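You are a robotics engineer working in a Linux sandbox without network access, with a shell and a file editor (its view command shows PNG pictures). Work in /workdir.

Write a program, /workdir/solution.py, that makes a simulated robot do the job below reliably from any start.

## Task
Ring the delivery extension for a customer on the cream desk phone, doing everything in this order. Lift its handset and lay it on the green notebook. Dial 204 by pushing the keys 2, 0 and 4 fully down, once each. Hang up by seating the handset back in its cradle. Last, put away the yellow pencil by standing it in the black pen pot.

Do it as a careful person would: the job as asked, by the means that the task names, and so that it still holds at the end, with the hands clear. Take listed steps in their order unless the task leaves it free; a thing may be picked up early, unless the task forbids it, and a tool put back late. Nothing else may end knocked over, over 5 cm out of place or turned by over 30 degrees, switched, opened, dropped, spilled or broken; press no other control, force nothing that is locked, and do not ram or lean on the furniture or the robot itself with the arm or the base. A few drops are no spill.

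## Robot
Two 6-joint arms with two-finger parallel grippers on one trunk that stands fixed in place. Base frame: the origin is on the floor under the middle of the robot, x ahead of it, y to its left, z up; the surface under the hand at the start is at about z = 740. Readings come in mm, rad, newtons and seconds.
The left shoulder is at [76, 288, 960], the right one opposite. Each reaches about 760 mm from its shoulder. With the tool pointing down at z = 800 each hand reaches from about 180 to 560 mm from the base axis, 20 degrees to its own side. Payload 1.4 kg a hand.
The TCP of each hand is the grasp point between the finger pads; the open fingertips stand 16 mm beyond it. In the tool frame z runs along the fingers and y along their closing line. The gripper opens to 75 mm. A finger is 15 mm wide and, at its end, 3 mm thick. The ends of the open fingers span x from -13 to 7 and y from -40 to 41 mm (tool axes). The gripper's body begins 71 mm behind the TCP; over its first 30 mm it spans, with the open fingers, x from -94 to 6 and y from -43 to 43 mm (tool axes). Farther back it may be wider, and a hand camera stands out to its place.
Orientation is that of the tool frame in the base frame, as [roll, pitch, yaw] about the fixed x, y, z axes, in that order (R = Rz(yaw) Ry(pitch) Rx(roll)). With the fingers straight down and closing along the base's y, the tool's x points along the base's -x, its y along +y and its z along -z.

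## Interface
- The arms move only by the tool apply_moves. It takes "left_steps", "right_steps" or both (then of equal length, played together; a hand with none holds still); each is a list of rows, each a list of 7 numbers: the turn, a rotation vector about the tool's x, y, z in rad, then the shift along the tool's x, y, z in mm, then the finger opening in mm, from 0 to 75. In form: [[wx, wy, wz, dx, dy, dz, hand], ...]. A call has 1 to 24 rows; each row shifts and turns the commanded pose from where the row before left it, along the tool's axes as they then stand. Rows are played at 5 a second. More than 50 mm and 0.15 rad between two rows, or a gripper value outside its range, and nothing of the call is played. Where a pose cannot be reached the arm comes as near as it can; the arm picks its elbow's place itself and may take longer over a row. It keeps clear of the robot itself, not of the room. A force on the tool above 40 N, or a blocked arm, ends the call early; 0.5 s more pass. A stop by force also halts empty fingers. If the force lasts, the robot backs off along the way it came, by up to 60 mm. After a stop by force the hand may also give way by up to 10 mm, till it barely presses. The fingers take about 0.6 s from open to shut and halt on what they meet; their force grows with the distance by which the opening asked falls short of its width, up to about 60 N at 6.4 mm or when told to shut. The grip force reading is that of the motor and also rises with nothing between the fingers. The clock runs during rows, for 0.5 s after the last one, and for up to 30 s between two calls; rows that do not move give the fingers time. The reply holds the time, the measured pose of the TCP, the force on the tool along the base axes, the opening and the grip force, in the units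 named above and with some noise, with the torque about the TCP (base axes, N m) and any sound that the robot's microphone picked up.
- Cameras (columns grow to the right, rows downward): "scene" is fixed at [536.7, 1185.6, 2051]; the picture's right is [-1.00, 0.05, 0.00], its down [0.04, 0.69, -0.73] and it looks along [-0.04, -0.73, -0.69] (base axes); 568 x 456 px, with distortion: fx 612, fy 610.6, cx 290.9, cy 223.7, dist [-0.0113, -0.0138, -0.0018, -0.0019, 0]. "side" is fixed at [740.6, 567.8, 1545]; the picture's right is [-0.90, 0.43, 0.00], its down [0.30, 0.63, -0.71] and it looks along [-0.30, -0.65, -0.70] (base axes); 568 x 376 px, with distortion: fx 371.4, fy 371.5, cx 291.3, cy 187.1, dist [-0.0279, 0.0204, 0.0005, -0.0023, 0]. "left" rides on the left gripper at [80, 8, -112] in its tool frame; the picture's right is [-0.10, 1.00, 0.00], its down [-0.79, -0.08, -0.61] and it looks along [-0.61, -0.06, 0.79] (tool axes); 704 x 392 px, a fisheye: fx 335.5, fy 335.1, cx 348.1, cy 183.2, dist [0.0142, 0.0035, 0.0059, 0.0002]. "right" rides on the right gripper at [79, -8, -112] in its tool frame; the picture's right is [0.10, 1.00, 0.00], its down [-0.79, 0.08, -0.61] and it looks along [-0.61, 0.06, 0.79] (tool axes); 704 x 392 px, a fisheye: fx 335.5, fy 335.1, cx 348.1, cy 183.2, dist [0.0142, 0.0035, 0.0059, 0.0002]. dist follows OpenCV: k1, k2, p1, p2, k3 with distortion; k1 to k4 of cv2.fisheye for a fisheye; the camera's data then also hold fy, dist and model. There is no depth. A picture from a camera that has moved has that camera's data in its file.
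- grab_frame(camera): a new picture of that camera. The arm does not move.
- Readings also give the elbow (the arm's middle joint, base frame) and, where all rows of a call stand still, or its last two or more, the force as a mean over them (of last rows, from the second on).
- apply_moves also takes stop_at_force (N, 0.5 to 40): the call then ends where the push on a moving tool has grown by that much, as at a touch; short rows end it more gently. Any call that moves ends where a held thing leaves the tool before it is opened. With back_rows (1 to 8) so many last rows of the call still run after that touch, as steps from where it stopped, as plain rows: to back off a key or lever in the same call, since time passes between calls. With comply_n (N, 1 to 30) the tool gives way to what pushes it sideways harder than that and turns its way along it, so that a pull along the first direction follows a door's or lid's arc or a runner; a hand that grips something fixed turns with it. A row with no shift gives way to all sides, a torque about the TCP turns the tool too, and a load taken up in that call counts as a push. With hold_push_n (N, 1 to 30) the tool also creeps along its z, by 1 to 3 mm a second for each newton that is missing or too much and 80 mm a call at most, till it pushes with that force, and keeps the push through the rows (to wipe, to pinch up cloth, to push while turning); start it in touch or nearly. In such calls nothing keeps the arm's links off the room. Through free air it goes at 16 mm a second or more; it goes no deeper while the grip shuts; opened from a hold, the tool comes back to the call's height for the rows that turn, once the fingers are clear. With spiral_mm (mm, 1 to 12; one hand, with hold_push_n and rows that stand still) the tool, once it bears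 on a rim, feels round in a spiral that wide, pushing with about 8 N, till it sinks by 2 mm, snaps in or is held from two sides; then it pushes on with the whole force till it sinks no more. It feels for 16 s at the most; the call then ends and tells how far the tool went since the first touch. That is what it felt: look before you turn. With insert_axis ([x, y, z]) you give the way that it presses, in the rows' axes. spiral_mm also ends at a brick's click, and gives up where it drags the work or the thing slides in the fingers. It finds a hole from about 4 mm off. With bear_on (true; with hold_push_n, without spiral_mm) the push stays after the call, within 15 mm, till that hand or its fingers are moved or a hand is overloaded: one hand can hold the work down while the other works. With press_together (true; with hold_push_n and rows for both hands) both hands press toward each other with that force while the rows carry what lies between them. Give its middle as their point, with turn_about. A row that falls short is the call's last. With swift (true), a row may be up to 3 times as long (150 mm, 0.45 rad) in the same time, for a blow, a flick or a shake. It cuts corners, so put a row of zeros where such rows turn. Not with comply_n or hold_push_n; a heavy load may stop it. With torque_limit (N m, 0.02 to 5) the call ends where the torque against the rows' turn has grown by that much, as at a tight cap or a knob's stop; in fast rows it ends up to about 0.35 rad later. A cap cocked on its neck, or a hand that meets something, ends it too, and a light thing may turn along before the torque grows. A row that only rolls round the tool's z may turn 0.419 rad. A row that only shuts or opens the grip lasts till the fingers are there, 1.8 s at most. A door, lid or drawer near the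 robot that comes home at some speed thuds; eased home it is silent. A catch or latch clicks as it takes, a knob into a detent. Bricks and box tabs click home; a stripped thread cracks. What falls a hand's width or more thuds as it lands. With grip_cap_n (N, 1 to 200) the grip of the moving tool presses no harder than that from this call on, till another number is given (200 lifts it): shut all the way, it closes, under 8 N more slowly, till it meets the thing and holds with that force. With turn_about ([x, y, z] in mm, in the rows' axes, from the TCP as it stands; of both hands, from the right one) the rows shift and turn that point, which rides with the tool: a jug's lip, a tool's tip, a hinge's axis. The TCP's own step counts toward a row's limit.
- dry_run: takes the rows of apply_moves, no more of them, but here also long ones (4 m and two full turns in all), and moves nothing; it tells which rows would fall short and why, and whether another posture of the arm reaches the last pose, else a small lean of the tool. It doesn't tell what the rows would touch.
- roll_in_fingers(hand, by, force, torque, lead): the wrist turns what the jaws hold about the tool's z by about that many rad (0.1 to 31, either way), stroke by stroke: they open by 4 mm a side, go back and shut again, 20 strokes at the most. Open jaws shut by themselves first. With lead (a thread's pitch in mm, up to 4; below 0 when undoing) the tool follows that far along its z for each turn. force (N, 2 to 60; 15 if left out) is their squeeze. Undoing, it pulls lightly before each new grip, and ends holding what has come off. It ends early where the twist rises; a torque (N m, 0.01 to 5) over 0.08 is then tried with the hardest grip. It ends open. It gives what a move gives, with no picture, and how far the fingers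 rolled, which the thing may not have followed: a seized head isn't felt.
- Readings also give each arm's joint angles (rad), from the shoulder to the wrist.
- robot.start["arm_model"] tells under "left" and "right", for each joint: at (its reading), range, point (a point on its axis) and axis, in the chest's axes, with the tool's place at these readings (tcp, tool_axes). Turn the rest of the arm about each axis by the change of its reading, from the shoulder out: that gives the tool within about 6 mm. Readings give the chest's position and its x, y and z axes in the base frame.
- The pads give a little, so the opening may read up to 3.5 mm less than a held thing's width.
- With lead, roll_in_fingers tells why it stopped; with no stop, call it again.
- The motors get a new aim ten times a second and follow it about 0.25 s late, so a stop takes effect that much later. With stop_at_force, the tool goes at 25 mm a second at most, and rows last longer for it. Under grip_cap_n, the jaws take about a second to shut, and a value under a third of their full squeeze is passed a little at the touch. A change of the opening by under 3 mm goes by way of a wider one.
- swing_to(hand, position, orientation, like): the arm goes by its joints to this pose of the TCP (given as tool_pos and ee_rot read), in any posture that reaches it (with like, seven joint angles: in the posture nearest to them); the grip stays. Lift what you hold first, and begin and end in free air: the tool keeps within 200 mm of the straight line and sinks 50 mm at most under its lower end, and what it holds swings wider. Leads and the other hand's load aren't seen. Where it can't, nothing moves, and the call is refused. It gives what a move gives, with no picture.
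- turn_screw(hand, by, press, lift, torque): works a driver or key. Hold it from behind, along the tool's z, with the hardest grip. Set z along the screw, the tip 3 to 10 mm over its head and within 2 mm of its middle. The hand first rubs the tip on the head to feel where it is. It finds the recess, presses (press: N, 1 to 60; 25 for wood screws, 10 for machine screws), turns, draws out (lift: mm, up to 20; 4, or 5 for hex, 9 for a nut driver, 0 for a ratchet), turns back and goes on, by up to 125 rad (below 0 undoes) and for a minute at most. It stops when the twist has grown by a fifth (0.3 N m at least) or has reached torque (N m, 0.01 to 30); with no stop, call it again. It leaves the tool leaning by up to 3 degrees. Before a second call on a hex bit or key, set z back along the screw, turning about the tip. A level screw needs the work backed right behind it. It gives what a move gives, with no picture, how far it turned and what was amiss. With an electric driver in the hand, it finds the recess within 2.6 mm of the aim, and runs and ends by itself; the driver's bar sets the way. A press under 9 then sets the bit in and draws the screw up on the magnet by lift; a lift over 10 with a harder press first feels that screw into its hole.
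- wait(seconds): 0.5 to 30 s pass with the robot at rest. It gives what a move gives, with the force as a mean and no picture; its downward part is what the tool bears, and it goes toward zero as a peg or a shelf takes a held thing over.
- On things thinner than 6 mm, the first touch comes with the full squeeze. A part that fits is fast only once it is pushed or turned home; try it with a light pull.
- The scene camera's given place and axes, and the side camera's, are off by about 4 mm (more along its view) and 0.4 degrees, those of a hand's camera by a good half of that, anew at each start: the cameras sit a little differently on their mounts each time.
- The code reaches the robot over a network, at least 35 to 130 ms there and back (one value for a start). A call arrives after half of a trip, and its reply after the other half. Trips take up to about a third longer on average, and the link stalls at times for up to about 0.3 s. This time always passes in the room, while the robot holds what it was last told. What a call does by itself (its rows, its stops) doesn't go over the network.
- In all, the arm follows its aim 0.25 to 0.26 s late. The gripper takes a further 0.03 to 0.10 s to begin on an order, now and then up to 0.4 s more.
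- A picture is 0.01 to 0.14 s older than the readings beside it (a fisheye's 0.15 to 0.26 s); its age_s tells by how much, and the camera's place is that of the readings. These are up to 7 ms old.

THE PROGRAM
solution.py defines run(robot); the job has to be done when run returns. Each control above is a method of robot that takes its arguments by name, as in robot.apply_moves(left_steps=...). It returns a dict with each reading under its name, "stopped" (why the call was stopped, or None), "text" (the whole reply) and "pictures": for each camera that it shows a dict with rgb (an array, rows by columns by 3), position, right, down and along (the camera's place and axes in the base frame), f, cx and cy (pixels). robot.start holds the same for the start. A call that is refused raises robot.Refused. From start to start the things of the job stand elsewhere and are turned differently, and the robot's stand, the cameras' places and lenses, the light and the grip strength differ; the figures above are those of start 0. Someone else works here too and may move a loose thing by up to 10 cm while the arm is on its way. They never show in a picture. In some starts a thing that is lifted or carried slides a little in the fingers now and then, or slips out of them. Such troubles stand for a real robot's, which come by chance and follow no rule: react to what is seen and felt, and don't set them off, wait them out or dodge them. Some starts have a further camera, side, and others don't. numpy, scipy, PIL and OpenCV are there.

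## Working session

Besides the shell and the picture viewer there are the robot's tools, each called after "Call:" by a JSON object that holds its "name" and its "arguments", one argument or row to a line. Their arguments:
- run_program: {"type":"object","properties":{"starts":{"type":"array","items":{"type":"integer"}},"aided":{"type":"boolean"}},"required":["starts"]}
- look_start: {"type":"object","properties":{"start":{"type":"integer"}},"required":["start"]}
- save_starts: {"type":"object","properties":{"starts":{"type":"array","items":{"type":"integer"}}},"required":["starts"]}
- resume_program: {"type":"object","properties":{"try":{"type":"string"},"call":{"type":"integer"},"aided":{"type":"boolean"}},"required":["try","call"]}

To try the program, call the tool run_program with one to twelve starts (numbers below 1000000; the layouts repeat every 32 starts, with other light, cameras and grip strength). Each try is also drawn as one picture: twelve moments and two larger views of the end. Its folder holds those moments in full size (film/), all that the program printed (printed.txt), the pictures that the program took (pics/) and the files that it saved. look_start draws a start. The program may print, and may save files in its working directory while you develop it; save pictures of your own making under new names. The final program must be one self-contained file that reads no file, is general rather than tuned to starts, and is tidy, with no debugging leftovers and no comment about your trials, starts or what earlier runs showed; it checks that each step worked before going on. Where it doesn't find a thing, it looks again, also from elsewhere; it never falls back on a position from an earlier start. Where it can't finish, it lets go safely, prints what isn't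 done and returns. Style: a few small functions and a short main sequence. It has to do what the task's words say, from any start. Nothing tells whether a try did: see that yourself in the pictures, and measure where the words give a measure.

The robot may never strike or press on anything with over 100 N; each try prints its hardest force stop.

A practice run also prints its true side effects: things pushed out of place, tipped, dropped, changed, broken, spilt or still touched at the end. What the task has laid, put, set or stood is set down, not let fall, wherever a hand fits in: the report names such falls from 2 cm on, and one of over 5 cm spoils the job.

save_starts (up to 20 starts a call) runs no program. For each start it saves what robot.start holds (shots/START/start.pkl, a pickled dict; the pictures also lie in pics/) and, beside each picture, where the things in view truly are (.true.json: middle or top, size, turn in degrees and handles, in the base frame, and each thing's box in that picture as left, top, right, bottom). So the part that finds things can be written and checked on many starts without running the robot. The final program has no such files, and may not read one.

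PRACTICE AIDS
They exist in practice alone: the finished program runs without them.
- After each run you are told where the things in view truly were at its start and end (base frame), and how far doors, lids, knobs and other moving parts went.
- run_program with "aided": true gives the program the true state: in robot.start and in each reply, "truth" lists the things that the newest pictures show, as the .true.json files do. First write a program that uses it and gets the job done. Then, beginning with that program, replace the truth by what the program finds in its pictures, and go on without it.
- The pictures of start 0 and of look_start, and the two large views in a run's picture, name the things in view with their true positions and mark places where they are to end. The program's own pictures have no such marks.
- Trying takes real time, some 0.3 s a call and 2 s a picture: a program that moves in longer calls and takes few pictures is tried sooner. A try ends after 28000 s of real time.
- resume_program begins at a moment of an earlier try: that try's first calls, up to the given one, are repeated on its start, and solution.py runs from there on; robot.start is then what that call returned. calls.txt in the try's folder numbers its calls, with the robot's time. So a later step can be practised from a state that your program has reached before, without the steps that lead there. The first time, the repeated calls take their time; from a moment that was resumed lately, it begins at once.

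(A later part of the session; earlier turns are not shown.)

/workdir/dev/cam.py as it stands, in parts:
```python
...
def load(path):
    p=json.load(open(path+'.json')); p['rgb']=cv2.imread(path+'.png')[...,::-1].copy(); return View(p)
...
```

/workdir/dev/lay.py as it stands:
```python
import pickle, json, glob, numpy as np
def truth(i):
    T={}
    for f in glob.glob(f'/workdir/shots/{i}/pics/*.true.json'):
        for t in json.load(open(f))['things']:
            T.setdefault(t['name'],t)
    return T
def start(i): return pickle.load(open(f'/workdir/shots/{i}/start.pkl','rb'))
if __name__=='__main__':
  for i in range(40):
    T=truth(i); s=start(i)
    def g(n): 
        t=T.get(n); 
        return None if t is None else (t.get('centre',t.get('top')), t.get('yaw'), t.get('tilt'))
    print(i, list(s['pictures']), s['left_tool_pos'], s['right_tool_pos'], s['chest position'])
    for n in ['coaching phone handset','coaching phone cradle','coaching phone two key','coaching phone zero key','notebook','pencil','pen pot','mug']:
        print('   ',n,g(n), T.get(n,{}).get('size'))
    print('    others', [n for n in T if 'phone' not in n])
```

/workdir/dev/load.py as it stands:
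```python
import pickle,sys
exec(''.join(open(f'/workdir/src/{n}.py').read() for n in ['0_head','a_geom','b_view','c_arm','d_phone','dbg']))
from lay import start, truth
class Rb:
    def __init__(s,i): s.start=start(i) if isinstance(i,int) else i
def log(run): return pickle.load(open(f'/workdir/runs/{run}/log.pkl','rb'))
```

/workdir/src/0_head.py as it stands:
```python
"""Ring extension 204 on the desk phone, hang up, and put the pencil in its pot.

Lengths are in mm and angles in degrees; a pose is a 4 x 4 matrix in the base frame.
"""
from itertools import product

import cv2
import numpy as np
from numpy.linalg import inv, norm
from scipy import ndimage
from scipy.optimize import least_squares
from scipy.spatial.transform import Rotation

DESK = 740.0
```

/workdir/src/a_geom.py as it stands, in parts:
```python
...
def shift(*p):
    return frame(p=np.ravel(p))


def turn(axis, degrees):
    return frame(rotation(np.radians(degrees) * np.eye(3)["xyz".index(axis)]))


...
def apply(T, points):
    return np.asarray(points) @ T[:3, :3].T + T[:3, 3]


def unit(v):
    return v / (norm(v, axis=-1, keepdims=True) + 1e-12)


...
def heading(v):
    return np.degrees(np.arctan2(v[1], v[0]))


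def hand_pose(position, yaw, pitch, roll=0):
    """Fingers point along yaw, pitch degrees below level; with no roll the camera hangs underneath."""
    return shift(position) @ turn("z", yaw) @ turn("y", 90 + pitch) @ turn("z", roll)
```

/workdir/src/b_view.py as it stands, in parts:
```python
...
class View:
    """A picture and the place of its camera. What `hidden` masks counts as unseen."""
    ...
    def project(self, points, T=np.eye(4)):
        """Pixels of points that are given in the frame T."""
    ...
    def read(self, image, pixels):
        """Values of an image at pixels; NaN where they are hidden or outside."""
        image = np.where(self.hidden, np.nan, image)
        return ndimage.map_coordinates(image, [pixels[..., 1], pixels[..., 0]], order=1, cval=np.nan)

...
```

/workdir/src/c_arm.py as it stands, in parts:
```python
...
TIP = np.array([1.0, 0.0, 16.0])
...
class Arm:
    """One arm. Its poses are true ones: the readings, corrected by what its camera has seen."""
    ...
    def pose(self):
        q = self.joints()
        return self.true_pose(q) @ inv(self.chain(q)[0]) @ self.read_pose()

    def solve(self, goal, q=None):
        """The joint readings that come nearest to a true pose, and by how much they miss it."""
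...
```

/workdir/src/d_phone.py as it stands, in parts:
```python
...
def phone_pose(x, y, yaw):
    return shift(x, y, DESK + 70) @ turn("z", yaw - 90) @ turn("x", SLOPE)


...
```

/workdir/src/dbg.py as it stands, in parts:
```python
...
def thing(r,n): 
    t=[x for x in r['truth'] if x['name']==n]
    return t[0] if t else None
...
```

```bash
cd /workdir; python3 - <<'E'
import pickle,numpy as np
np.set_printoptions(precision=1,suppress=True,linewidth=200)
for r in ['006_start1']:
  out=pickle.load(open(f'runs/{r}/fr.pkl','rb'))
  for rec in out[:2]:
    print('q',rec[0,6:12].round(2))
    lead=(rec[:,:6]-(rec[:,6:12]-rec[0,6:12]))*1000
    dq=np.diff(rec[:,6:12],axis=0,prepend=rec[:1,6:12])*1000
    for a,b,c in zip(lead,dq,rec[:,12:]): print(a,b,c)
E
```

```text
q [0.3 0.5 1.4 0.  1.9 0.1]
[ 6.  6. -6.  6.  6.  6.] [0. 0. 0. 0. 0. 0.] [-1.1  0.4  2.4  1.6  0.5 -0.2]
[ 7.  5. -7. 12.  7. 11.] [ 5.  7. -5.  0.  5.  1.] [-0.8  0.1  1.3  0.9  0.3 -0.2]
[  2.   7. -11.  18.  -1.  13.] [11.  4. -2.  0. 14.  4.] [-0.7 -0.6  0.2  0.3  0.2 -0.1]
[  5.   8. -14.  19.   7.  14.] [ 3.  5. -3.  5. -2.  5.] [-0.8  0.   1.3  1.   0.4 -0.2]
[  6.  10. -16.  23.   2.  11.] [ 5.  4. -4.  2. 11.  9.] [-1.3  0.6  1.7  1.1  0.5 -0.2]
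[  5.   9. -12.  22.   5.  17.] [  7.   7. -10.   7.   3.   0.] [-0.6 -0.1  1.   0.7  0.3 -0.1]
[ 0.  3. -4. 13.  1. 11.] [-1.  0. -2.  3. -2.  0.] [-0.4  0.5  1.5  1.   0.2 -0.1]
[-4. -3.  2.  7. -5.  7.] [-2.  0.  0.  0.  0. -2.] [-0.4  0.7  0.8  0.4  0.1 -0. ]
[ -6.  -7.   4.   6. -10.   4.] [-4. -2.  4. -5. -1. -3.] [ 0.2 -0.5 -1.9 -1.2 -0.3  0.1]
[ -5. -13.  10.   2. -12.   2.] [-7.  0.  0. -2. -4. -4.] [ 0.2  0.4 -0.3 -0.3 -0.1  0.1]
[ -6. -15.   2.   8.  -6.  -1.] [ -5.  -4.  14. -12. -12.  -3.] [ 1.2 -0.3 -1.3 -0.9 -0.5  0.2]
[ -7. -20.   8.   2.  -7.  -5.] [-5. -1.  0.  0. -5. -2.] [ 0.9  0.  -1.4 -1.  -0.4  0.2]
[ -8. -20.   6.   8. -11.  -6.] [ -5.  -6.   8. -12.  -2.  -5.] [ 0.3  0.1 -1.1 -0.8 -0.2  0.2]
[ -5. -14.  -1.  13.  -7.   1.] [ -9. -12.  13. -11. -10. -13.] [ 0.7  0.  -0.7 -0.5 -0.3  0.1]
[ -6. -18.   4.   5.  -7.  -4.] [-5. -2.  1.  2. -6. -1.] [ 0.3  1.2 -0.2 -0.4 -0.2  0.1]
[ -6. -19.  10.   1. -12.  -3.] [-6. -5.  0. -2. -1. -7.] [ 0.9  0.  -1.3 -0.9 -0.4  0.2]
[ -5. -18.   9.   0.  -7.   0.] [ -7.  -7.   7.  -5. -11.  -9.] [ 1.   0.5 -0.6 -0.5 -0.4  0.1]
[ -8. -17.   9.  -2. -10.  -1.] [-3. -7.  6. -4. -3. -5.] [ 0.5  0.3 -0.5 -0.4 -0.2  0.1]
[ -4. -11.   3.   5.  -5.   5.] [ 2.  0.  0. -1.  1.  0.] [ 0.2  0.4 -0.1 -0.1 -0.1  0. ]
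[ 1. -5. -4. 11. -3.  6.] [1. 0. 1. 0. 4. 5.] [-0.2  0.6  0.7  0.4  0.  -0.1]
[  5.   1. -10.  17.   0.  12.] [2. 0. 0. 0. 3. 0.] [-0.1  0.2  0.4  0.3  0.  -0.1]
[ 6.  5. -9. 11.  6. 13.] [ 5.  2. -7. 12.  0.  5.] [-0.8  0.4  1.1  0.7  0.3 -0.1]
[  5.  11. -15.  17.   6.  17.] [7. 0. 0. 0. 6. 2.] [-1.   0.2  0.3  0.2  0.2 -0.2]
[  4.  10. -16.  20.   2.  14.] [ 7.  7. -5.  3. 10.  9.] [-0.9  0.1  1.4  1.   0.4 -0.2]
[  3.   9. -15.  22.  -1.  12.] [ 7.  7. -7.  4.  9.  8.] [-0.6  0.1  1.3  0.9  0.3 -0.2]
[  5.  10. -12.  19.   4.  12.] [ 4.  5. -9.  9.  1.  6.] [-0.1  0.1  0.   0.   0.1 -0.1]
[  4.  11. -17.  24.   1.   8.] [ 7.  5. -1.  1.  9. 10.] [-0.8  1.   2.9  1.9  0.4 -0.2]
[  5.  10. -10.  17.   5.  14.] [  5.   7. -13.  13.   2.   0.] [-1.4  0.8  2.8  1.8  0.6 -0.2]
[  4.   7. -13.  23.   1.   9.] [ 7.  9. -3.  0. 10. 11.] [-0.8  0.8  2.5  1.6  0.4 -0.2]
[  3.   9. -10.  19.   3.  15.] [ 7.  4. -9. 10.  4.  0.] [-0.9 -0.5  0.1  0.2  0.3 -0.1]
q [0.2 0.2 1.9 0.9 1.6 0.2]
[ 6.  6. -6.  6.  6.  6.] [0. 0. 0. 0. 0. 0.] [ 0.1 -0.2 -0.5 -0.4 -0.   0. ]
[  7.  10. -12.   8.   8.  10.] [5. 2. 0. 4. 4. 2.] [ 0.   0.4  1.   0.6 -0.  -0.1]
[ 13.  16. -15.   7.  11.   9.] [ 0.  0. -3.  7.  3.  7.] [-0.2  0.1  0.8  0.6  0.1 -0.1]
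[ 12.  17. -14.   6.  12.  12.] [ 7.  5. -7.  7.  5.  3.] [-0.4  0.6  2.   1.3  0.2 -0.2]
[11. 14. -8. -0.  9.  7.] [  7.   9. -12.  12.   9.  11.] [-0.6  0.9  2.4  1.4  0.3 -0.2]
[10. 15. -8.  1.  8. 10.] [ 7.  5. -6.  5.  7.  3.] [-0.4  1.   2.7  1.6  0.2 -0.2]
[ 8.  7. -2. -5.  4.  6.] [-4.  2.  0.  0. -2. -2.] [ 0.1  0.1 -0.2 -0.2 -0.   0. ]
[  3.   3.   4. -11.  -1.   0.] [-1. -2.  0.  0. -1.  0.] [ 0.3  0.  -0.6 -0.5 -0.1  0.1]
[  4.  -1.   4. -10.   4.  -3.] [ -7.  -2.   6.  -7. -11.  -3.] [ 0.4 -0.3 -1.3 -1.  -0.2  0.2]
[ 2.  3.  0. -7.  1.  1.] [ -4. -10.  10.  -9.  -3. -10.] [ 0.3 -0.2 -1.4 -1.1 -0.2  0.1]
[  1.  -3.   8. -13.  -5.  -1.] [-5.  0. -2.  0.  0. -4.] [-0.  -0.1 -0.9 -0.8  0.   0.1]
[  2.  -7.  10. -18.  -2.  -5.] [-7. -2.  4. -1. -9. -2.] [ 0.2 -0.1 -0.9 -0.8 -0.1  0.1]
[  1.  -3.   7. -13.  -4.   1.] [ -5. -10.   9. -11.  -4. -12.] [ 0.1 -0.5 -1.6 -1.2 -0.1  0.1]
[  2.  -7.  13. -19.  -2.  -3.] [-7. -2.  0.  0. -8. -2.] [ 0.1 -0.3 -1.  -0.6 -0.   0.1]
[  1.  -2.   7. -15.  -2.   1.] [ -5. -11.  12. -10.  -6. -10.] [ 0.6 -0.2 -1.7 -1.4 -0.3  0.2]
[  6.  -3.  12. -19.   2.   0.] [-11.  -5.   1.  -2. -10.  -5.] [ 0.4 -0.7 -2.2 -1.5 -0.2  0.1]
[  3.   0.   5. -13.   1.   3.] [ -3.  -9.  13. -12.  -5.  -9.] [ 0.3 -0.2 -1.1 -0.8 -0.1  0.1]
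[  8.  -3.   8. -17.   4.   1.] [-11.  -3.   3.  -2.  -9.  -4.] [ 0.1 -0.3 -0.9 -0.6 -0.   0. ]
[  9.   3.   2. -11.   3.   5.] [5. 0. 0. 0. 7. 2.] [-0.1 -0.  -0.2 -0.2  0.  -0. ]
[15.  9. -4. -7. 11. 13.] [ 0.  0.  0.  2. -2. -2.] [ 0.   0.5  1.7  1.1  0.  -0. ]
[14. 12. -7. -6. 11. 15.] [ 7.  3. -3.  5.  6.  4.] [ 0.   1.   2.7  1.6 -0.  -0. ]
[11. 14. -7. -3. 11.  7.] [ 9.  4. -6.  3.  6. 14.] [-0.1  0.6  1.6  1.   0.1 -0.1]
[ 13.  18. -10.   1.  15.  11.] [ 4.  2. -3.  2.  2.  2.] [-0.4  0.7  2.2  1.4  0.2 -0.2]
[ 11.  17. -11.   2.  12.  14.] [ 8.  7. -5.  5.  9.  3.] [-0.1  0.7  2.3  1.4  0.  -0.1]
[ 17.  23. -15.   6.  16.  13.] [ 0.  0. -2.  2.  2.  7.] [-0.   0.3  1.3  0.9 -0.  -0.1]
[16. 15. -4. -6. 19. 17.] [  7.  14. -17.  18.   3.   2.] [-0.5  0.5  1.6  1.   0.2 -0.2]
[13. 13. -3. -7. 14.  9.] [ 9.  8. -7.  7. 11. 14.] [-0.3  0.6  2.2  1.5  0.2 -0.2]
[ 12.   8.   5. -11.  12.  13.] [  7.  11. -14.  10.   8.   2.] [-0.3  1.   2.2  1.2  0.1 -0.1]
[15. 14. -1. -5. 16. 11.] [3. 0. 0. 0. 2. 8.] [-0.3  0.3  0.8  0.5  0.1 -0.1]
[15. 17. -7. -1. 15. 15.] [6. 3. 0. 2. 7. 2.] [-0.3  0.4  1.   0.6  0.1 -0.1]
```

```bash
cd /workdir/dev; cat > col.py <<'E'
exec(open('load.py').read())
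np.set_printoptions(precision=2,suppress=True,linewidth=200)
X,Y=np.meshgrid(np.arange(300,600,10.),np.arange(-300,300,10.))
for i in range(0,40,2):
    s=start(i); T=truth(i)
    for cam in ['scene','side']:
        v=View(s['pictures'][cam])
        def col(P):
            px=v.project(np.array(P,float)); return np.stack([v.read(v.rgb[...,k],px) for k in range(3)],-1).reshape(-1,3)
        d=col(np.dstack([X,Y,0*X+740])); d=d[np.isfinite(d[:,0])]; b=d.mean(1); desk=np.median(d[b>=np.percentile(b,60)],0)
        nb=np.nanmedian(col(np.array(T['notebook']['centre'])+[[a,b,7] for a in (-50,0,50) for b in (-50,0,50)]),0)
        pot=np.nanmedian(col(np.array(T['pen pot']['centre'])+[[a,b,0] for a in (-20,0,20) for b in (-20,0,20)]),0)
        p=T['pencil']; ax=apply(turn('z',p['yaw']),[0,1,0])
        pc=col([np.array(p['centre'])+ax*t+np.cross(ax,[0,0,1])*u for t in range(-60,61,20) for u in range(-20,21)]).reshape(7,41,3)/desk
        y=(np.minimum(pc[...,0],pc[...,1])-pc[...,2])/(pc.max(-1)+.05)
        y2=(pc[...,0]-pc[...,2])/(pc.max(-1)+.05)
        print(i,cam,desk.round(),nb/desk,pot/desk,np.nanmedian(np.max(y,1)).round(2),np.nanmedian(np.max(y2,1)).round(2))
E
python3 col.py 2>&1 | grep -v Warn
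```

```text
0 scene [202. 189. 167.] [0.44 0.64 0.46] [0.2  0.2  0.17] 0.11 0.18
0 side [179. 173. 157.] [0.36 0.62 0.4 ] [0.21 0.2  0.18] 0.28 0.42
2 scene [209. 197. 171.] [0.26 0.42 0.25] [0.1  0.15 0.18] 0.36 0.51
2 side [219. 200. 171.] [0.33 0.54 0.36] [0.22 0.22 0.21] 0.32 0.45
4 scene [190. 182. 162.] [0.46 0.69 0.49] [0.02 0.03 0.03] 0.35 0.47
4 side [215. 207. 186.] [0.42 0.65 0.45] [0.03 0.04 0.08] 0.29 0.4
6 scene [183. 174. 154.] [0.37 0.63 0.39] [0.2  0.19 0.19] 0.58 0.78
6 side [218. 200. 174.] [0.32 0.35 0.37] [0.26 0.27 0.29] 0.33 0.45
8 scene [233. 216. 189.] [0.45 0.64 0.44] [0.17 0.16 0.18] 0.12 0.28
8 side [235. 223. 200.] [0.39 0.61 0.39] [0.06 0.04 0.09] 0.38 0.49
10 scene [238. 232. 206.] [0.51 0.69 0.49] [0.05 0.04 0.03] 0.3 0.41
10 side [255. 255. 249.] [0.47 0.7  0.42] [0.28 0.25 0.21] 0.3 0.41
12 scene [224. 216. 193.] [0.33 0.5  0.34] [0.11 0.05 0.19] 0.23 0.31
12 side [238. 223. 198.] [0.34 0.52 0.36] [0.25 0.25 0.25] 0.17 0.23
14 scene [185. 182. 167.] [0.33 0.57 0.34] [0.16 0.11 0.25] 0.35 0.48
14 side [176. 177. 185.] [0.34 0.55 0.39] [0.21 0.21 0.2 ] 0.3 0.42
16 scene [202. 194. 168.] [0.28 0.47 0.27] [0.03 0.03 0.04] 0.22 0.29
16 side [255. 243. 208.] [0.32 0.47 0.34] [0.24 0.23 0.22] 0.29 0.41
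18 scene [193. 182. 165.] [0.37 0.59 0.39] [0.2  0.2  0.19] 0.38 0.51
18 side [180. 174. 156.] [0.33 0.55 0.35] [0.2 0.2 0.2] 0.36 0.49
20 scene [221. 200. 174.] [0.38 0.61 0.39] [0.15 0.13 0.17] 0.36 0.49
20 side [217. 194. 167.] [0.37 0.65 0.39] [0.2  0.19 0.19] 0.36 0.52
22 scene [202. 195. 175.] [0.41 0.68 0.43] [0.03 0.03 0.04] 0.38 0.53
22 side [189. 189. 171.] [0.39 0.66 0.43] [0.23 0.22 0.23] 0.27 0.39
24 scene [206. 191. 171.] [0.38 0.65 0.44] [0.23 0.22 0.22] 0.4 0.56
24 side [202. 192. 171.] [0.4  0.65 0.42] [0.23 0.25 0.26] 0.34 0.48
26 scene [202. 197. 179.] [0.41 0.64 0.46] [0.21 0.2  0.19] 0.17 0.27
26 side [181. 179. 156.] [0.33 0.56 0.33] [0.17 0.13 0.26] 0.3 0.41
28 scene [236. 225. 195.] [0.25 0.44 0.24] [0.21 0.21 0.2 ] 0.55 0.73
28 side [225. 208. 175.] [0.32 0.54 0.33] [0.21 0.2  0.2 ] 0.4 0.55
30 scene [192. 177. 154.] [0.35 0.56 0.36] [0.04 0.03 0.03] 0.46 0.63
30 side [214. 209. 185.] [0.38 0.49 0.4 ] [0.22 0.24 0.24] 0.24 0.33
32 scene [193. 182. 166.] [0.35 0.45 0.35] [0.22 0.22 0.22] 0.32 0.45
32 side [197. 180. 158.] [0.32 0.48 0.31] [0.28 0.3  0.32] 0.26 0.36
34 scene [193. 174. 146.] [0.29 0.5  0.28] [0.14 0.2  0.2 ] 0.49 0.64
34 side [227. 204. 171.] [0.32 0.45 0.3 ] [0.23 0.23 0.22] 0.29 0.41
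36 scene [232. 214. 184.] [0.38 0.66 0.42] [0.21 0.22 0.21] 0.47 0.64
36 side [217. 201. 177.] [0.42 0.66 0.45] [0.04 0.04 0.05] 0.4 0.56
38 scene [188. 172. 145.] [0.31 0.53 0.31] [0.03 0.04 0.04] 0.41 0.58
38 side [175. 162. 143.] [0.36 0.55 0.37] [0.19 0.18 0.16] 0.32 0.44
```

```bash
cd /workdir; cat > src/e_things.py <<'E'
# ---------------------------------------------------------------- things on the desk
# A thing's frame sits on the desk under its middle, with x along its length.

Thing = namedtuple("Thing", "name length width heights tint")


def greenness(rgb):
    r, g, b = np.moveaxis(rgb, -1, 0)
    return np.clip((g - np.maximum(r, b)) / (g + 0.05) / 0.16 - 0.2, 0, 1)


def yellowness(rgb):
    r, g, b = np.moveaxis(rgb, -1, 0)
    return np.clip((np.minimum(r, g) - b - 0.6 * np.maximum(0, r - 1.5 * g)) / (r + 0.15) / 0.22 - 0.15, 0, 1)


def darkness(rgb):
    return np.clip((0.55 - rgb.mean(axis=-1)) / 0.2, 0, 1)


NOTEBOOK = Thing("green notebook", 210, 155, [13], greenness)
PENCIL = Thing("yellow pencil", 182, 8, [4], yellowness)
POT = Thing("pen pot", 78, 78, [0, 45, 92], darkness)


def plan_view(view, image, x, y, height):
    """An image as it lies on a level plane over the desk."""
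    return view.read(image, view.project(np.dstack([x, y, 0 * x + DESK + height])))


def balanced(view):
    """The picture's colours as fractions of the desk's."""
    x, y = np.mgrid[280:680:8, -450:450:8]
    colours = np.stack([plan_view(view, view.rgb[..., i], x, y, 0).ravel() for i in range(3)], axis=1)
    colours = colours[np.isfinite(colours[:, 0])]
    if len(colours) < 50:
        return view.rgb / 200
    return view.rgb / np.median(colours[colours.sum(axis=1) >= np.percentile(colours.sum(axis=1), 60)], axis=0)


def spot(view, thing, near=None):
    """Where a view best shows a thing, anywhere in reach or near a pose: how well (0 to 1), and its pose."""
    cell, middle, half = (3, (450, 0), (330, 660)) if near is None else (2, near[:2, 3], (250, 250))
    x, y = np.meshgrid(*(np.arange(m - h, m + h, cell) for m, h in zip(middle, half)), indexing="ij")
    tint = thing.tint(balanced(view))
    shape = np.fmin.reduce([plan_view(view, tint, x, y, height) for height in thing.heights])
    unseen, shape = np.float32(np.isnan(shape)), np.float32(np.nan_to_num(shape))
    shape = ndimage.white_tophat(shape, int((1.4 * thing.width + 12) / cell))
    radius = int(np.hypot(thing.length, thing.width) / 2 + 25) // cell
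    a, b = np.mgrid[-radius:radius + 1, -radius:radius + 1] * cell
    best = (0, None)
    for yaw in np.radians(np.arange(0, 180, 2.5)):
        outside = np.maximum(abs(a * np.cos(yaw) + b * np.sin(yaw)) - thing.length / 2,
                             abs(b * np.cos(yaw) - a * np.sin(yaw)) - thing.width / 2)
        inside = np.clip(0.5 - outside / cell, 0, 1)
        rim = np.clip(1 - abs(outside - 9) / 9, 0, 1)
        scores = cv2.filter2D(shape + 0.3 * unseen, -1, inside / inside.sum()) - cv2.filter2D(shape, -1, rim / rim.sum())
        at = np.unravel_index(scores.argmax(), scores.shape)
        if scores[at] > best[0]:
            best = (scores[at], shift(x[at], y[at], DESK) @ turn("z", np.degrees(yaw)))
    return best


E
sed -i 's/^from itertools import product/from collections import namedtuple\nfrom itertools import pairwise, product/' src/0_head.py
sed -i "s/'d_phone','dbg'/'d_phone','e_things','dbg'/" dev/load.py
cd dev; cat > t1.py <<'E'
exec(open('load.py').read())
import time
for i in range(40):
    s=start(i); T=truth(i); out=[]
    t0=time.time()
    for cam in ['scene','side']:
        v=View(s['pictures'][cam])
        for th,n,off,sym in [(NOTEBOOK,'notebook',90,180),(PENCIL,'pencil',90,180),(POT,'pen pot',0,90)]:
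            sc,P=spot(v,th); t=T[n]
            e=norm(P[:2,3]-t['centre'][:2]); dy=(heading(P[:3,0])-t['yaw']-off+sym/2)%sym-sym/2
            out.append('%.2f %3d %3d%s'%(sc,e,dy,'*' if e>25 else ' '))
    print('%2d'%i,' | '.join(out),'%.1f'%(time.time()-t0))
E
python3 t1.py
```

```text
 0 0.93   8  -1  | 0.39 727 -90* | 0.87  20   2  | 0.94   4  -1  | 0.59   2   0  | 0.88   9  -2  4.9
 1 0.95  12   0  | 0.45  61   0* | 0.88  10   0  | 0.88   7   0  | 0.64   6   0  | 0.91  13   2  4.9
 2 0.93   9   0  | 0.67   8   0  | 0.85   4   0  | 0.94   3   0  | 0.66   6   0  | 0.92   8   0  4.9
 3 0.78   8   0  | 0.59  14   0  | 0.95  14   0  | 0.94  10   0  | 0.49  11   0  | 0.88  13  -2  5.2
 4 0.70  10  -1  | 0.75  10   0  | 0.87   5  -1  | 0.91  13   1  | 0.62  11   0  | 0.86   7  -1  5.5
 5 0.89  13   1  | 0.73   9   0  | 0.81   7  -1  | 0.93   3   1  | 0.67   1   0  | 0.75   9  -1  5.2
 6 0.85  12   0  | 0.60  48   0* | 0.86  10   0  | 0.30  18   0  | 0.73   9   0  | 0.79   5   0  5.6
 7 0.91   5  -1  | 0.68  11   0  | 0.92   5   1  | 0.89   5  -1  | 0.36  23   0  | 0.90   8  -1  5.7
 8 0.94  17  -1  | 0.36  45   0* | 0.83  16   0  | 0.94  11  -1  | 0.76   8   0  | 0.92   5   0  5.5
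 9 0.95   6   0  | 0.66  12   0  | 0.89   5  -1  | 0.91   3   0  | 0.47  26   2* | 0.70   7  -1  5.7
10 0.93   3   0  | 0.53  13   0  | 0.82   6   0  | 0.93   3   0  | 0.58   4   0  | 0.88   3   0  5.8
11 0.92   5   1  | 0.44  10   0  | 0.92  14   1  | 0.89   5  -1  | 0.71   4   0  | 0.66   5   1  5.9
12 0.95   4   0  | 0.58   4   0  | 0.86   5   0  | 0.78   5   0  | 0.33  80   0* | 0.88   7   0  5.7
13 0.89  11   1  | 0.76  16   0  | 0.91  15  -1  | 0.37  54  26* | 0.63  26   0* | 0.86   3  -1  5.9
14 0.91   4   0  | 0.75   6   0  | 0.92   2  -1  | 0.93   4   0  | 0.69  14   0  | 0.89   8  -1  5.8
15 0.94   9   1  | 0.59   7   0  | 0.90   7  -1  | 0.94   5   1  | 0.59   4   0  | 0.92   4  -1  5.6
16 0.84  14   0  | 0.53   7   0  | 0.86   7   0  | 0.94   1   0  | 0.63   3   0  | 0.90   2   0  5.7
17 0.88   4   0  | 0.62   5   0  | 0.86   8   0  | 0.89   1   0  | 0.62   5   0  | 0.86   5  -3  5.7
18 0.94   5   1  | 0.76   4   0  | 0.95   7   0  | 0.77   3   1  | 0.52  40   0* | 0.91   1   0  5.7
19 0.91  16   1  | 0.75   9   0  | 0.90   8   0  | 0.95   6  -1  | 0.70   9   0  | 0.87   8   0  5.5
20 0.93  15   0  | 0.71  15   0  | 0.89  14   0  | 0.86   6   0  | 0.70   5   0  | 0.91   4   0  5.2
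21 0.93  13   1  | 0.43 707 -90* | 0.85  26   0* | 0.89   2   1  | 0.79   4   0  | 0.86   7   0  5.0
22 0.95   2   1  | 0.77   8   0  | 0.83   3   0  | 0.95   4   1  | 0.60   8   0  | 0.90  12   0  5.4
23 0.90   9   0  | 0.37   4   2  | 0.86   8  -2  | 0.94   5   0  | 0.79   8   0  | 0.93   8   0  5.4
24 0.95   7  -1  | 0.77  22   0  | 0.88  24   1  | 0.93   2   1  | 0.76   2   0  | 0.90   2   1  5.5
25 0.94  10  -1  | 0.71  14   0  | 0.86  10   0  | 0.90   7  -1  | 0.75   5   0  | 0.81   4  -2  5.6
26 0.81   4   0  | 0.36   6   0  | 0.92   3   0  | 0.91   5   0  | 0.69   7   0  | 0.91   5   0  5.5
27 0.93   2   1  | 0.69   7   0  | 0.89   8   0  | 0.85   9   1  | 0.76  13   0  | 0.79   9   0  5.0
28 0.95  11  -1  | 0.46  12   2  | 0.74   9  -2  | 0.92   4  -1  | 0.72   8   0  | 0.82   5   0  5.3
29 0.91  11   0  | 0.63   7   0  | 0.87   9   0  | 0.95   2   0  | 0.71   2   0  | 0.90   3   0  5.3
30 0.94   7   0  | 0.77   2   0  | 0.83   8   3  | 0.67   2   0  | 0.58  10   0  | 0.87   5   1  5.3
31 0.87  10  -1  | 0.54   7   0  | 0.80   9  -2  | 0.91   1   1  | 0.55   3   0  | 0.73   2   0  5.4
32 0.59   1  -1  | 0.67   8   0  | 0.86   2  -2  | 0.75   7  -1  | 0.57   7   0  | 0.73 404  22* 5.3
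33 0.93  11   0  | 0.61  11   0  | 0.89   7   0  | 0.94  10   0  | 0.51  12   0  | 0.89   3   0  5.2
34 0.94   7   0  | 0.82   9   0  | 0.85   8   0  | 0.95   7   0  | 0.70  15   0  | 0.91  20   0  5.2
35 0.89  14   0  | 0.53  23   0  | 0.88  18   0  | 0.69   8   0  | 0.49 663 -90* | 0.87  10   0  5.3
36 0.94   5   1  | 0.79   7   0  | 0.93   3  -1  | 0.92   1   1  | 0.58   4   0  | 0.88   3  -1  5.3
37 0.91   5   1  | 0.59   2   0  | 0.86   5  -1  | 0.91  10   1  | 0.67   5   0  | 0.88   4  -1  5.4
38 0.92   6   0  | 0.81   7   0  | 0.84   5   0  | 0.95   3   0  | 0.65   3   0  | 0.83   5   0  5.4
39 0.95   1  -1  | 0.74   4   0  | 0.91   2   1  | 0.90   4  -1  | 0.31  17   0  | 0.89   8   1  5.3
```

```bash
cd /workdir/dev; python3 - <<'E'
from lay import *
for i in range(32):
    T=truth(i)
    g=lambda n:tuple(int(v) for v in T[n]['centre'][:2])+(int(T[n]['yaw']),)
    print(i,g('coaching phone handset')[:2],'nb',g('notebook'),'pen',g('pencil'),'pot',g('pen pot'),[n for n in T if 'phone' not in n and n not in ('notebook','pencil','pen pot','ballpoint','sponge','mug','ticket card','ink pad')])
E
```

```text
0 (681, 89) nb (371, 176, 111) pen (350, -91, -180) pot (400, -248, 180) []
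1 (681, 39) nb (388, 127, -70) pen (350, -141, 180) pot (423, -236, -25) []
2 (731, 39) nb (435, 184, 103) pen (400, -141, 180) pot (488, -244, -82) []
3 (681, 139) nb (349, 250, -88) pen (350, -41, -180) pot (368, -202, -8) ['extension card']
4 (731, -11) nb (376, 58, -109) pen (400, -191, 180) pot (480, -290, -154) []
5 (681, 89) nb (390, 212, 179) pen (350, -91, 180) pot (421, -159, 21) []
6 (681, 39) nb (417, 135, -152) pen (350, -141, -180) pot (461, -262, 2) []
7 (681, 89) nb (401, 265, -159) pen (350, -91, -180) pot (440, -220, -136) []
8 (489, 474) nb (388, 293, -44) pen (383, 112, -135) pot (511, 81, 105) ['return form', 'letter tray']
9 (681, 139) nb (402, 263, -145) pen (350, -41, -180) pot (370, -199, 19) ['extension card']
10 (681, 89) nb (340, 216, 77) pen (350, -91, -180) pot (440, -108, 18) []
11 (681, 139) nb (301, 202, 179) pen (350, -41, -180) pot (398, -202, -146) ['extension card']
12 (731, 89) nb (442, 162, -93) pen (400, -91, -180) pot (475, -216, 90) []
13 (681, 89) nb (410, 156, -76) pen (350, -91, -180) pot (434, -252, 109) []
14 (731, 89) nb (440, 145, -30) pen (400, -91, 180) pot (489, -277, 4) []
15 (731, -11) nb (398, 103, 94) pen (400, -191, 180) pot (475, -366, 31) []
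16 (681, 39) nb (420, 137, -120) pen (350, -141, 180) pot (455, -236, 105) []
17 (681, -11) nb (474, -28, -162) pen (350, -191, -180) pot (422, -272, -57) []
18 (681, 139) nb (362, 312, -56) pen (350, -41, -180) pot (398, -224, -70) ['extension card']
19 (731, 39) nb (435, 177, -156) pen (400, -141, 180) pot (454, -305, 75) []
20 (681, -11) nb (342, 117, 88) pen (350, -191, -180) pot (409, -359, -38) ['return form', 'letter tray']
21 (681, 89) nb (395, 262, -129) pen (350, -91, 180) pot (434, -232, 72) []
22 (681, 89) nb (425, 269, 89) pen (350, -91, 180) pot (435, -219, 152) []
23 (731, -11) nb (466, 138, -102) pen (400, -191, 180) pot (497, -278, 32) []
24 (731, 39) nb (376, 59, 81) pen (400, -141, 180) pot (476, -320, 76) []
25 (681, 39) nb (355, 101, -139) pen (350, -141, 180) pot (454, -229, 147) []
26 (731, 39) nb (476, 204, -33) pen (400, -141, 180) pot (491, -153, -152) []
27 (681, 39) nb (415, 185, 169) pen (350, -141, 180) pot (432, -211, -72) []
28 (681, 89) nb (414, 166, -64) pen (350, -91, -180) pot (421, -197, 12) []
29 (731, 89) nb (458, 202, -137) pen (400, -91, 180) pot (516, -204, -98) []
30 (731, -11) nb (433, 161, -87) pen (400, -191, 180) pot (481, -269, 84) []
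31 (681, 39) nb (415, 222, -136) pen (350, -141, -180) pot (432, -344, 90) []
```

```bash
cd /workdir/dev; cat > t2.py <<'E'
exec(open('load.py').read())
rb=Rb(0); rd=dict(rb.start); A=[Arm(rb,s,rd) for s in ('left','right')]
def margin(a,T):
    q0=a.solve(hand_pose(a.pivots[0]+[300,0,100],0,50),a.zero)[0]
    d=unit(np.r_[T[:2,3]-a.pivots[0][:2],0]); m=-60
    while m<80 and a.solve(shift(d*m)@T,q0)[1]<0.5: m+=4
    return m-4
for hx,hy in [(731,-11),(731,39),(731,89),(681,-11),(681,139)]:
    PH=phone_pose(hx-17.6,hy-103,0); H=PH@shift(-103,46.5,-3.4)@turn('z',90)
    for a in A:
        print(hx,hy,a.side,[(p,s,margin(a,H@hand_pose([s,0,27],0,p+50))) for p,s in [(25,0),(15,0),(15,-15),(15,-28),(5,0),(8,-15)]])
        K=turn('z',-90)@turn('x',180)
        print('      keys',[(r,p,margin(a,PH@shift(0,18.5,0)@K@turn('y',p-40)@turn('z',r)@shift(-TIP))) for r in (90,-90,0) for p in (40,30)])
for s,a in zip((1,-1),A):
  for P in [hand_pose([290,s*300,1090],0,50),hand_pose([290,s*230,1090],-s*20,50),hand_pose([270,s*330,1090],s*20,50)]:
    print(a.solve(P,a.zero)[0].round(2).tolist(),a.solve(P,a.zero)[1])
E
python3 t2.py
```

```text
731 -11 left [(25, 0, -20), (15, 0, 4), (15, -15, 12), (15, -28, 16), (5, 0, 16), (8, -15, 20)]
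      keys [(90, 40, -64), (90, 30, -64), (-90, 40, -56), (-90, 30, -32), (0, 40, -64), (0, 30, -64)]
731 -11 right [(25, 0, -8), (15, 0, 12), (15, -15, 24), (15, -28, 28), (5, 0, 28), (8, -15, 32)]
      keys [(90, 40, 44), (90, 30, 72), (-90, 40, 16), (-90, 30, 40), (0, 40, 0), (0, 30, 36)]
731 39 left [(25, 0, 4), (15, 0, 28), (15, -15, 36), (15, -28, 44), (5, 0, 40), (8, -15, 44)]
      keys [(90, 40, -64), (90, 30, -60), (-90, 40, -28), (-90, 30, -4), (0, 40, -64), (0, 30, -48)]
731 39 right [(25, 0, -36), (15, 0, -12), (15, -15, -4), (15, -28, 4), (5, 0, 0), (8, -15, 4)]
      keys [(90, 40, 28), (90, 30, 56), (-90, 40, -8), (-90, 30, 16), (0, 40, -20), (0, 30, 16)]
731 89 left [(25, 0, 24), (15, 0, 48), (15, -15, 56), (15, -28, 64), (5, 0, 60), (8, -15, 68)]
      keys [(90, 40, -52), (90, 30, -28), (-90, 40, -4), (-90, 30, 24), (0, 40, -56), (0, 30, -20)]
731 89 right [(25, 0, -64), (15, 0, -44), (15, -15, -36), (15, -28, -28), (5, 0, -28), (8, -15, -24)]
      keys [(90, 40, 8), (90, 30, 36), (-90, 40, -36), (-90, 30, -12), (0, 40, -40), (0, 30, -8)]
681 -11 left [(25, 0, 24), (15, 0, 44), (15, -15, 52), (15, -28, 60), (5, 0, 56), (8, -15, 64)]
      keys [(90, 40, -64), (90, 30, -56), (-90, 40, -16), (-90, 30, 8), (0, 40, -64), (0, 30, -44)]
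681 -11 right [(25, 0, 36), (15, 0, 56), (15, -15, 64), (15, -28, 72), (5, 0, 68), (8, -15, 76)]
      keys [(90, 40, 76), (90, 30, 76), (-90, 40, 60), (-90, 30, 76), (0, 40, 48), (0, 30, 76)]
681 139 left [(25, 0, 76), (15, 0, 76), (15, -15, 76), (15, -28, 76), (5, 0, 76), (8, -15, 76)]
      keys [(90, 40, 20), (90, 30, 44), (-90, 40, 64), (-90, 30, 76), (0, 40, 16), (0, 30, 48)]
681 139 right [(25, 0, -60), (15, 0, -36), (15, -15, -28), (15, -28, -24), (5, 0, -24), (8, -15, -20)]
      keys [(90, 40, 28), (90, 30, 52), (-90, 40, -28), (-90, 30, 0), (0, 40, -24), (0, 30, 8)]
[-0.0, -0.54, 1.87, 1.11, 1.57, -0.0] 3.18758179506125e-05
[0.27, -0.5, 1.86, 1.09, 1.52, -0.06] 0.001146414453200669
[-0.04, -0.58, 1.88, 1.17, 1.77, 0.24] 4.0201940181933314e-05
[0.0, -0.54, 1.87, 1.11, 1.57, 0.0] 0.001898088221348091
[0.27, -0.5, 1.86, 1.09, 1.52, -0.06] 0.0035338956515589305
[-0.03, -0.58, 1.88, 1.17, 1.77, 0.24] 0.004811188064309046
```

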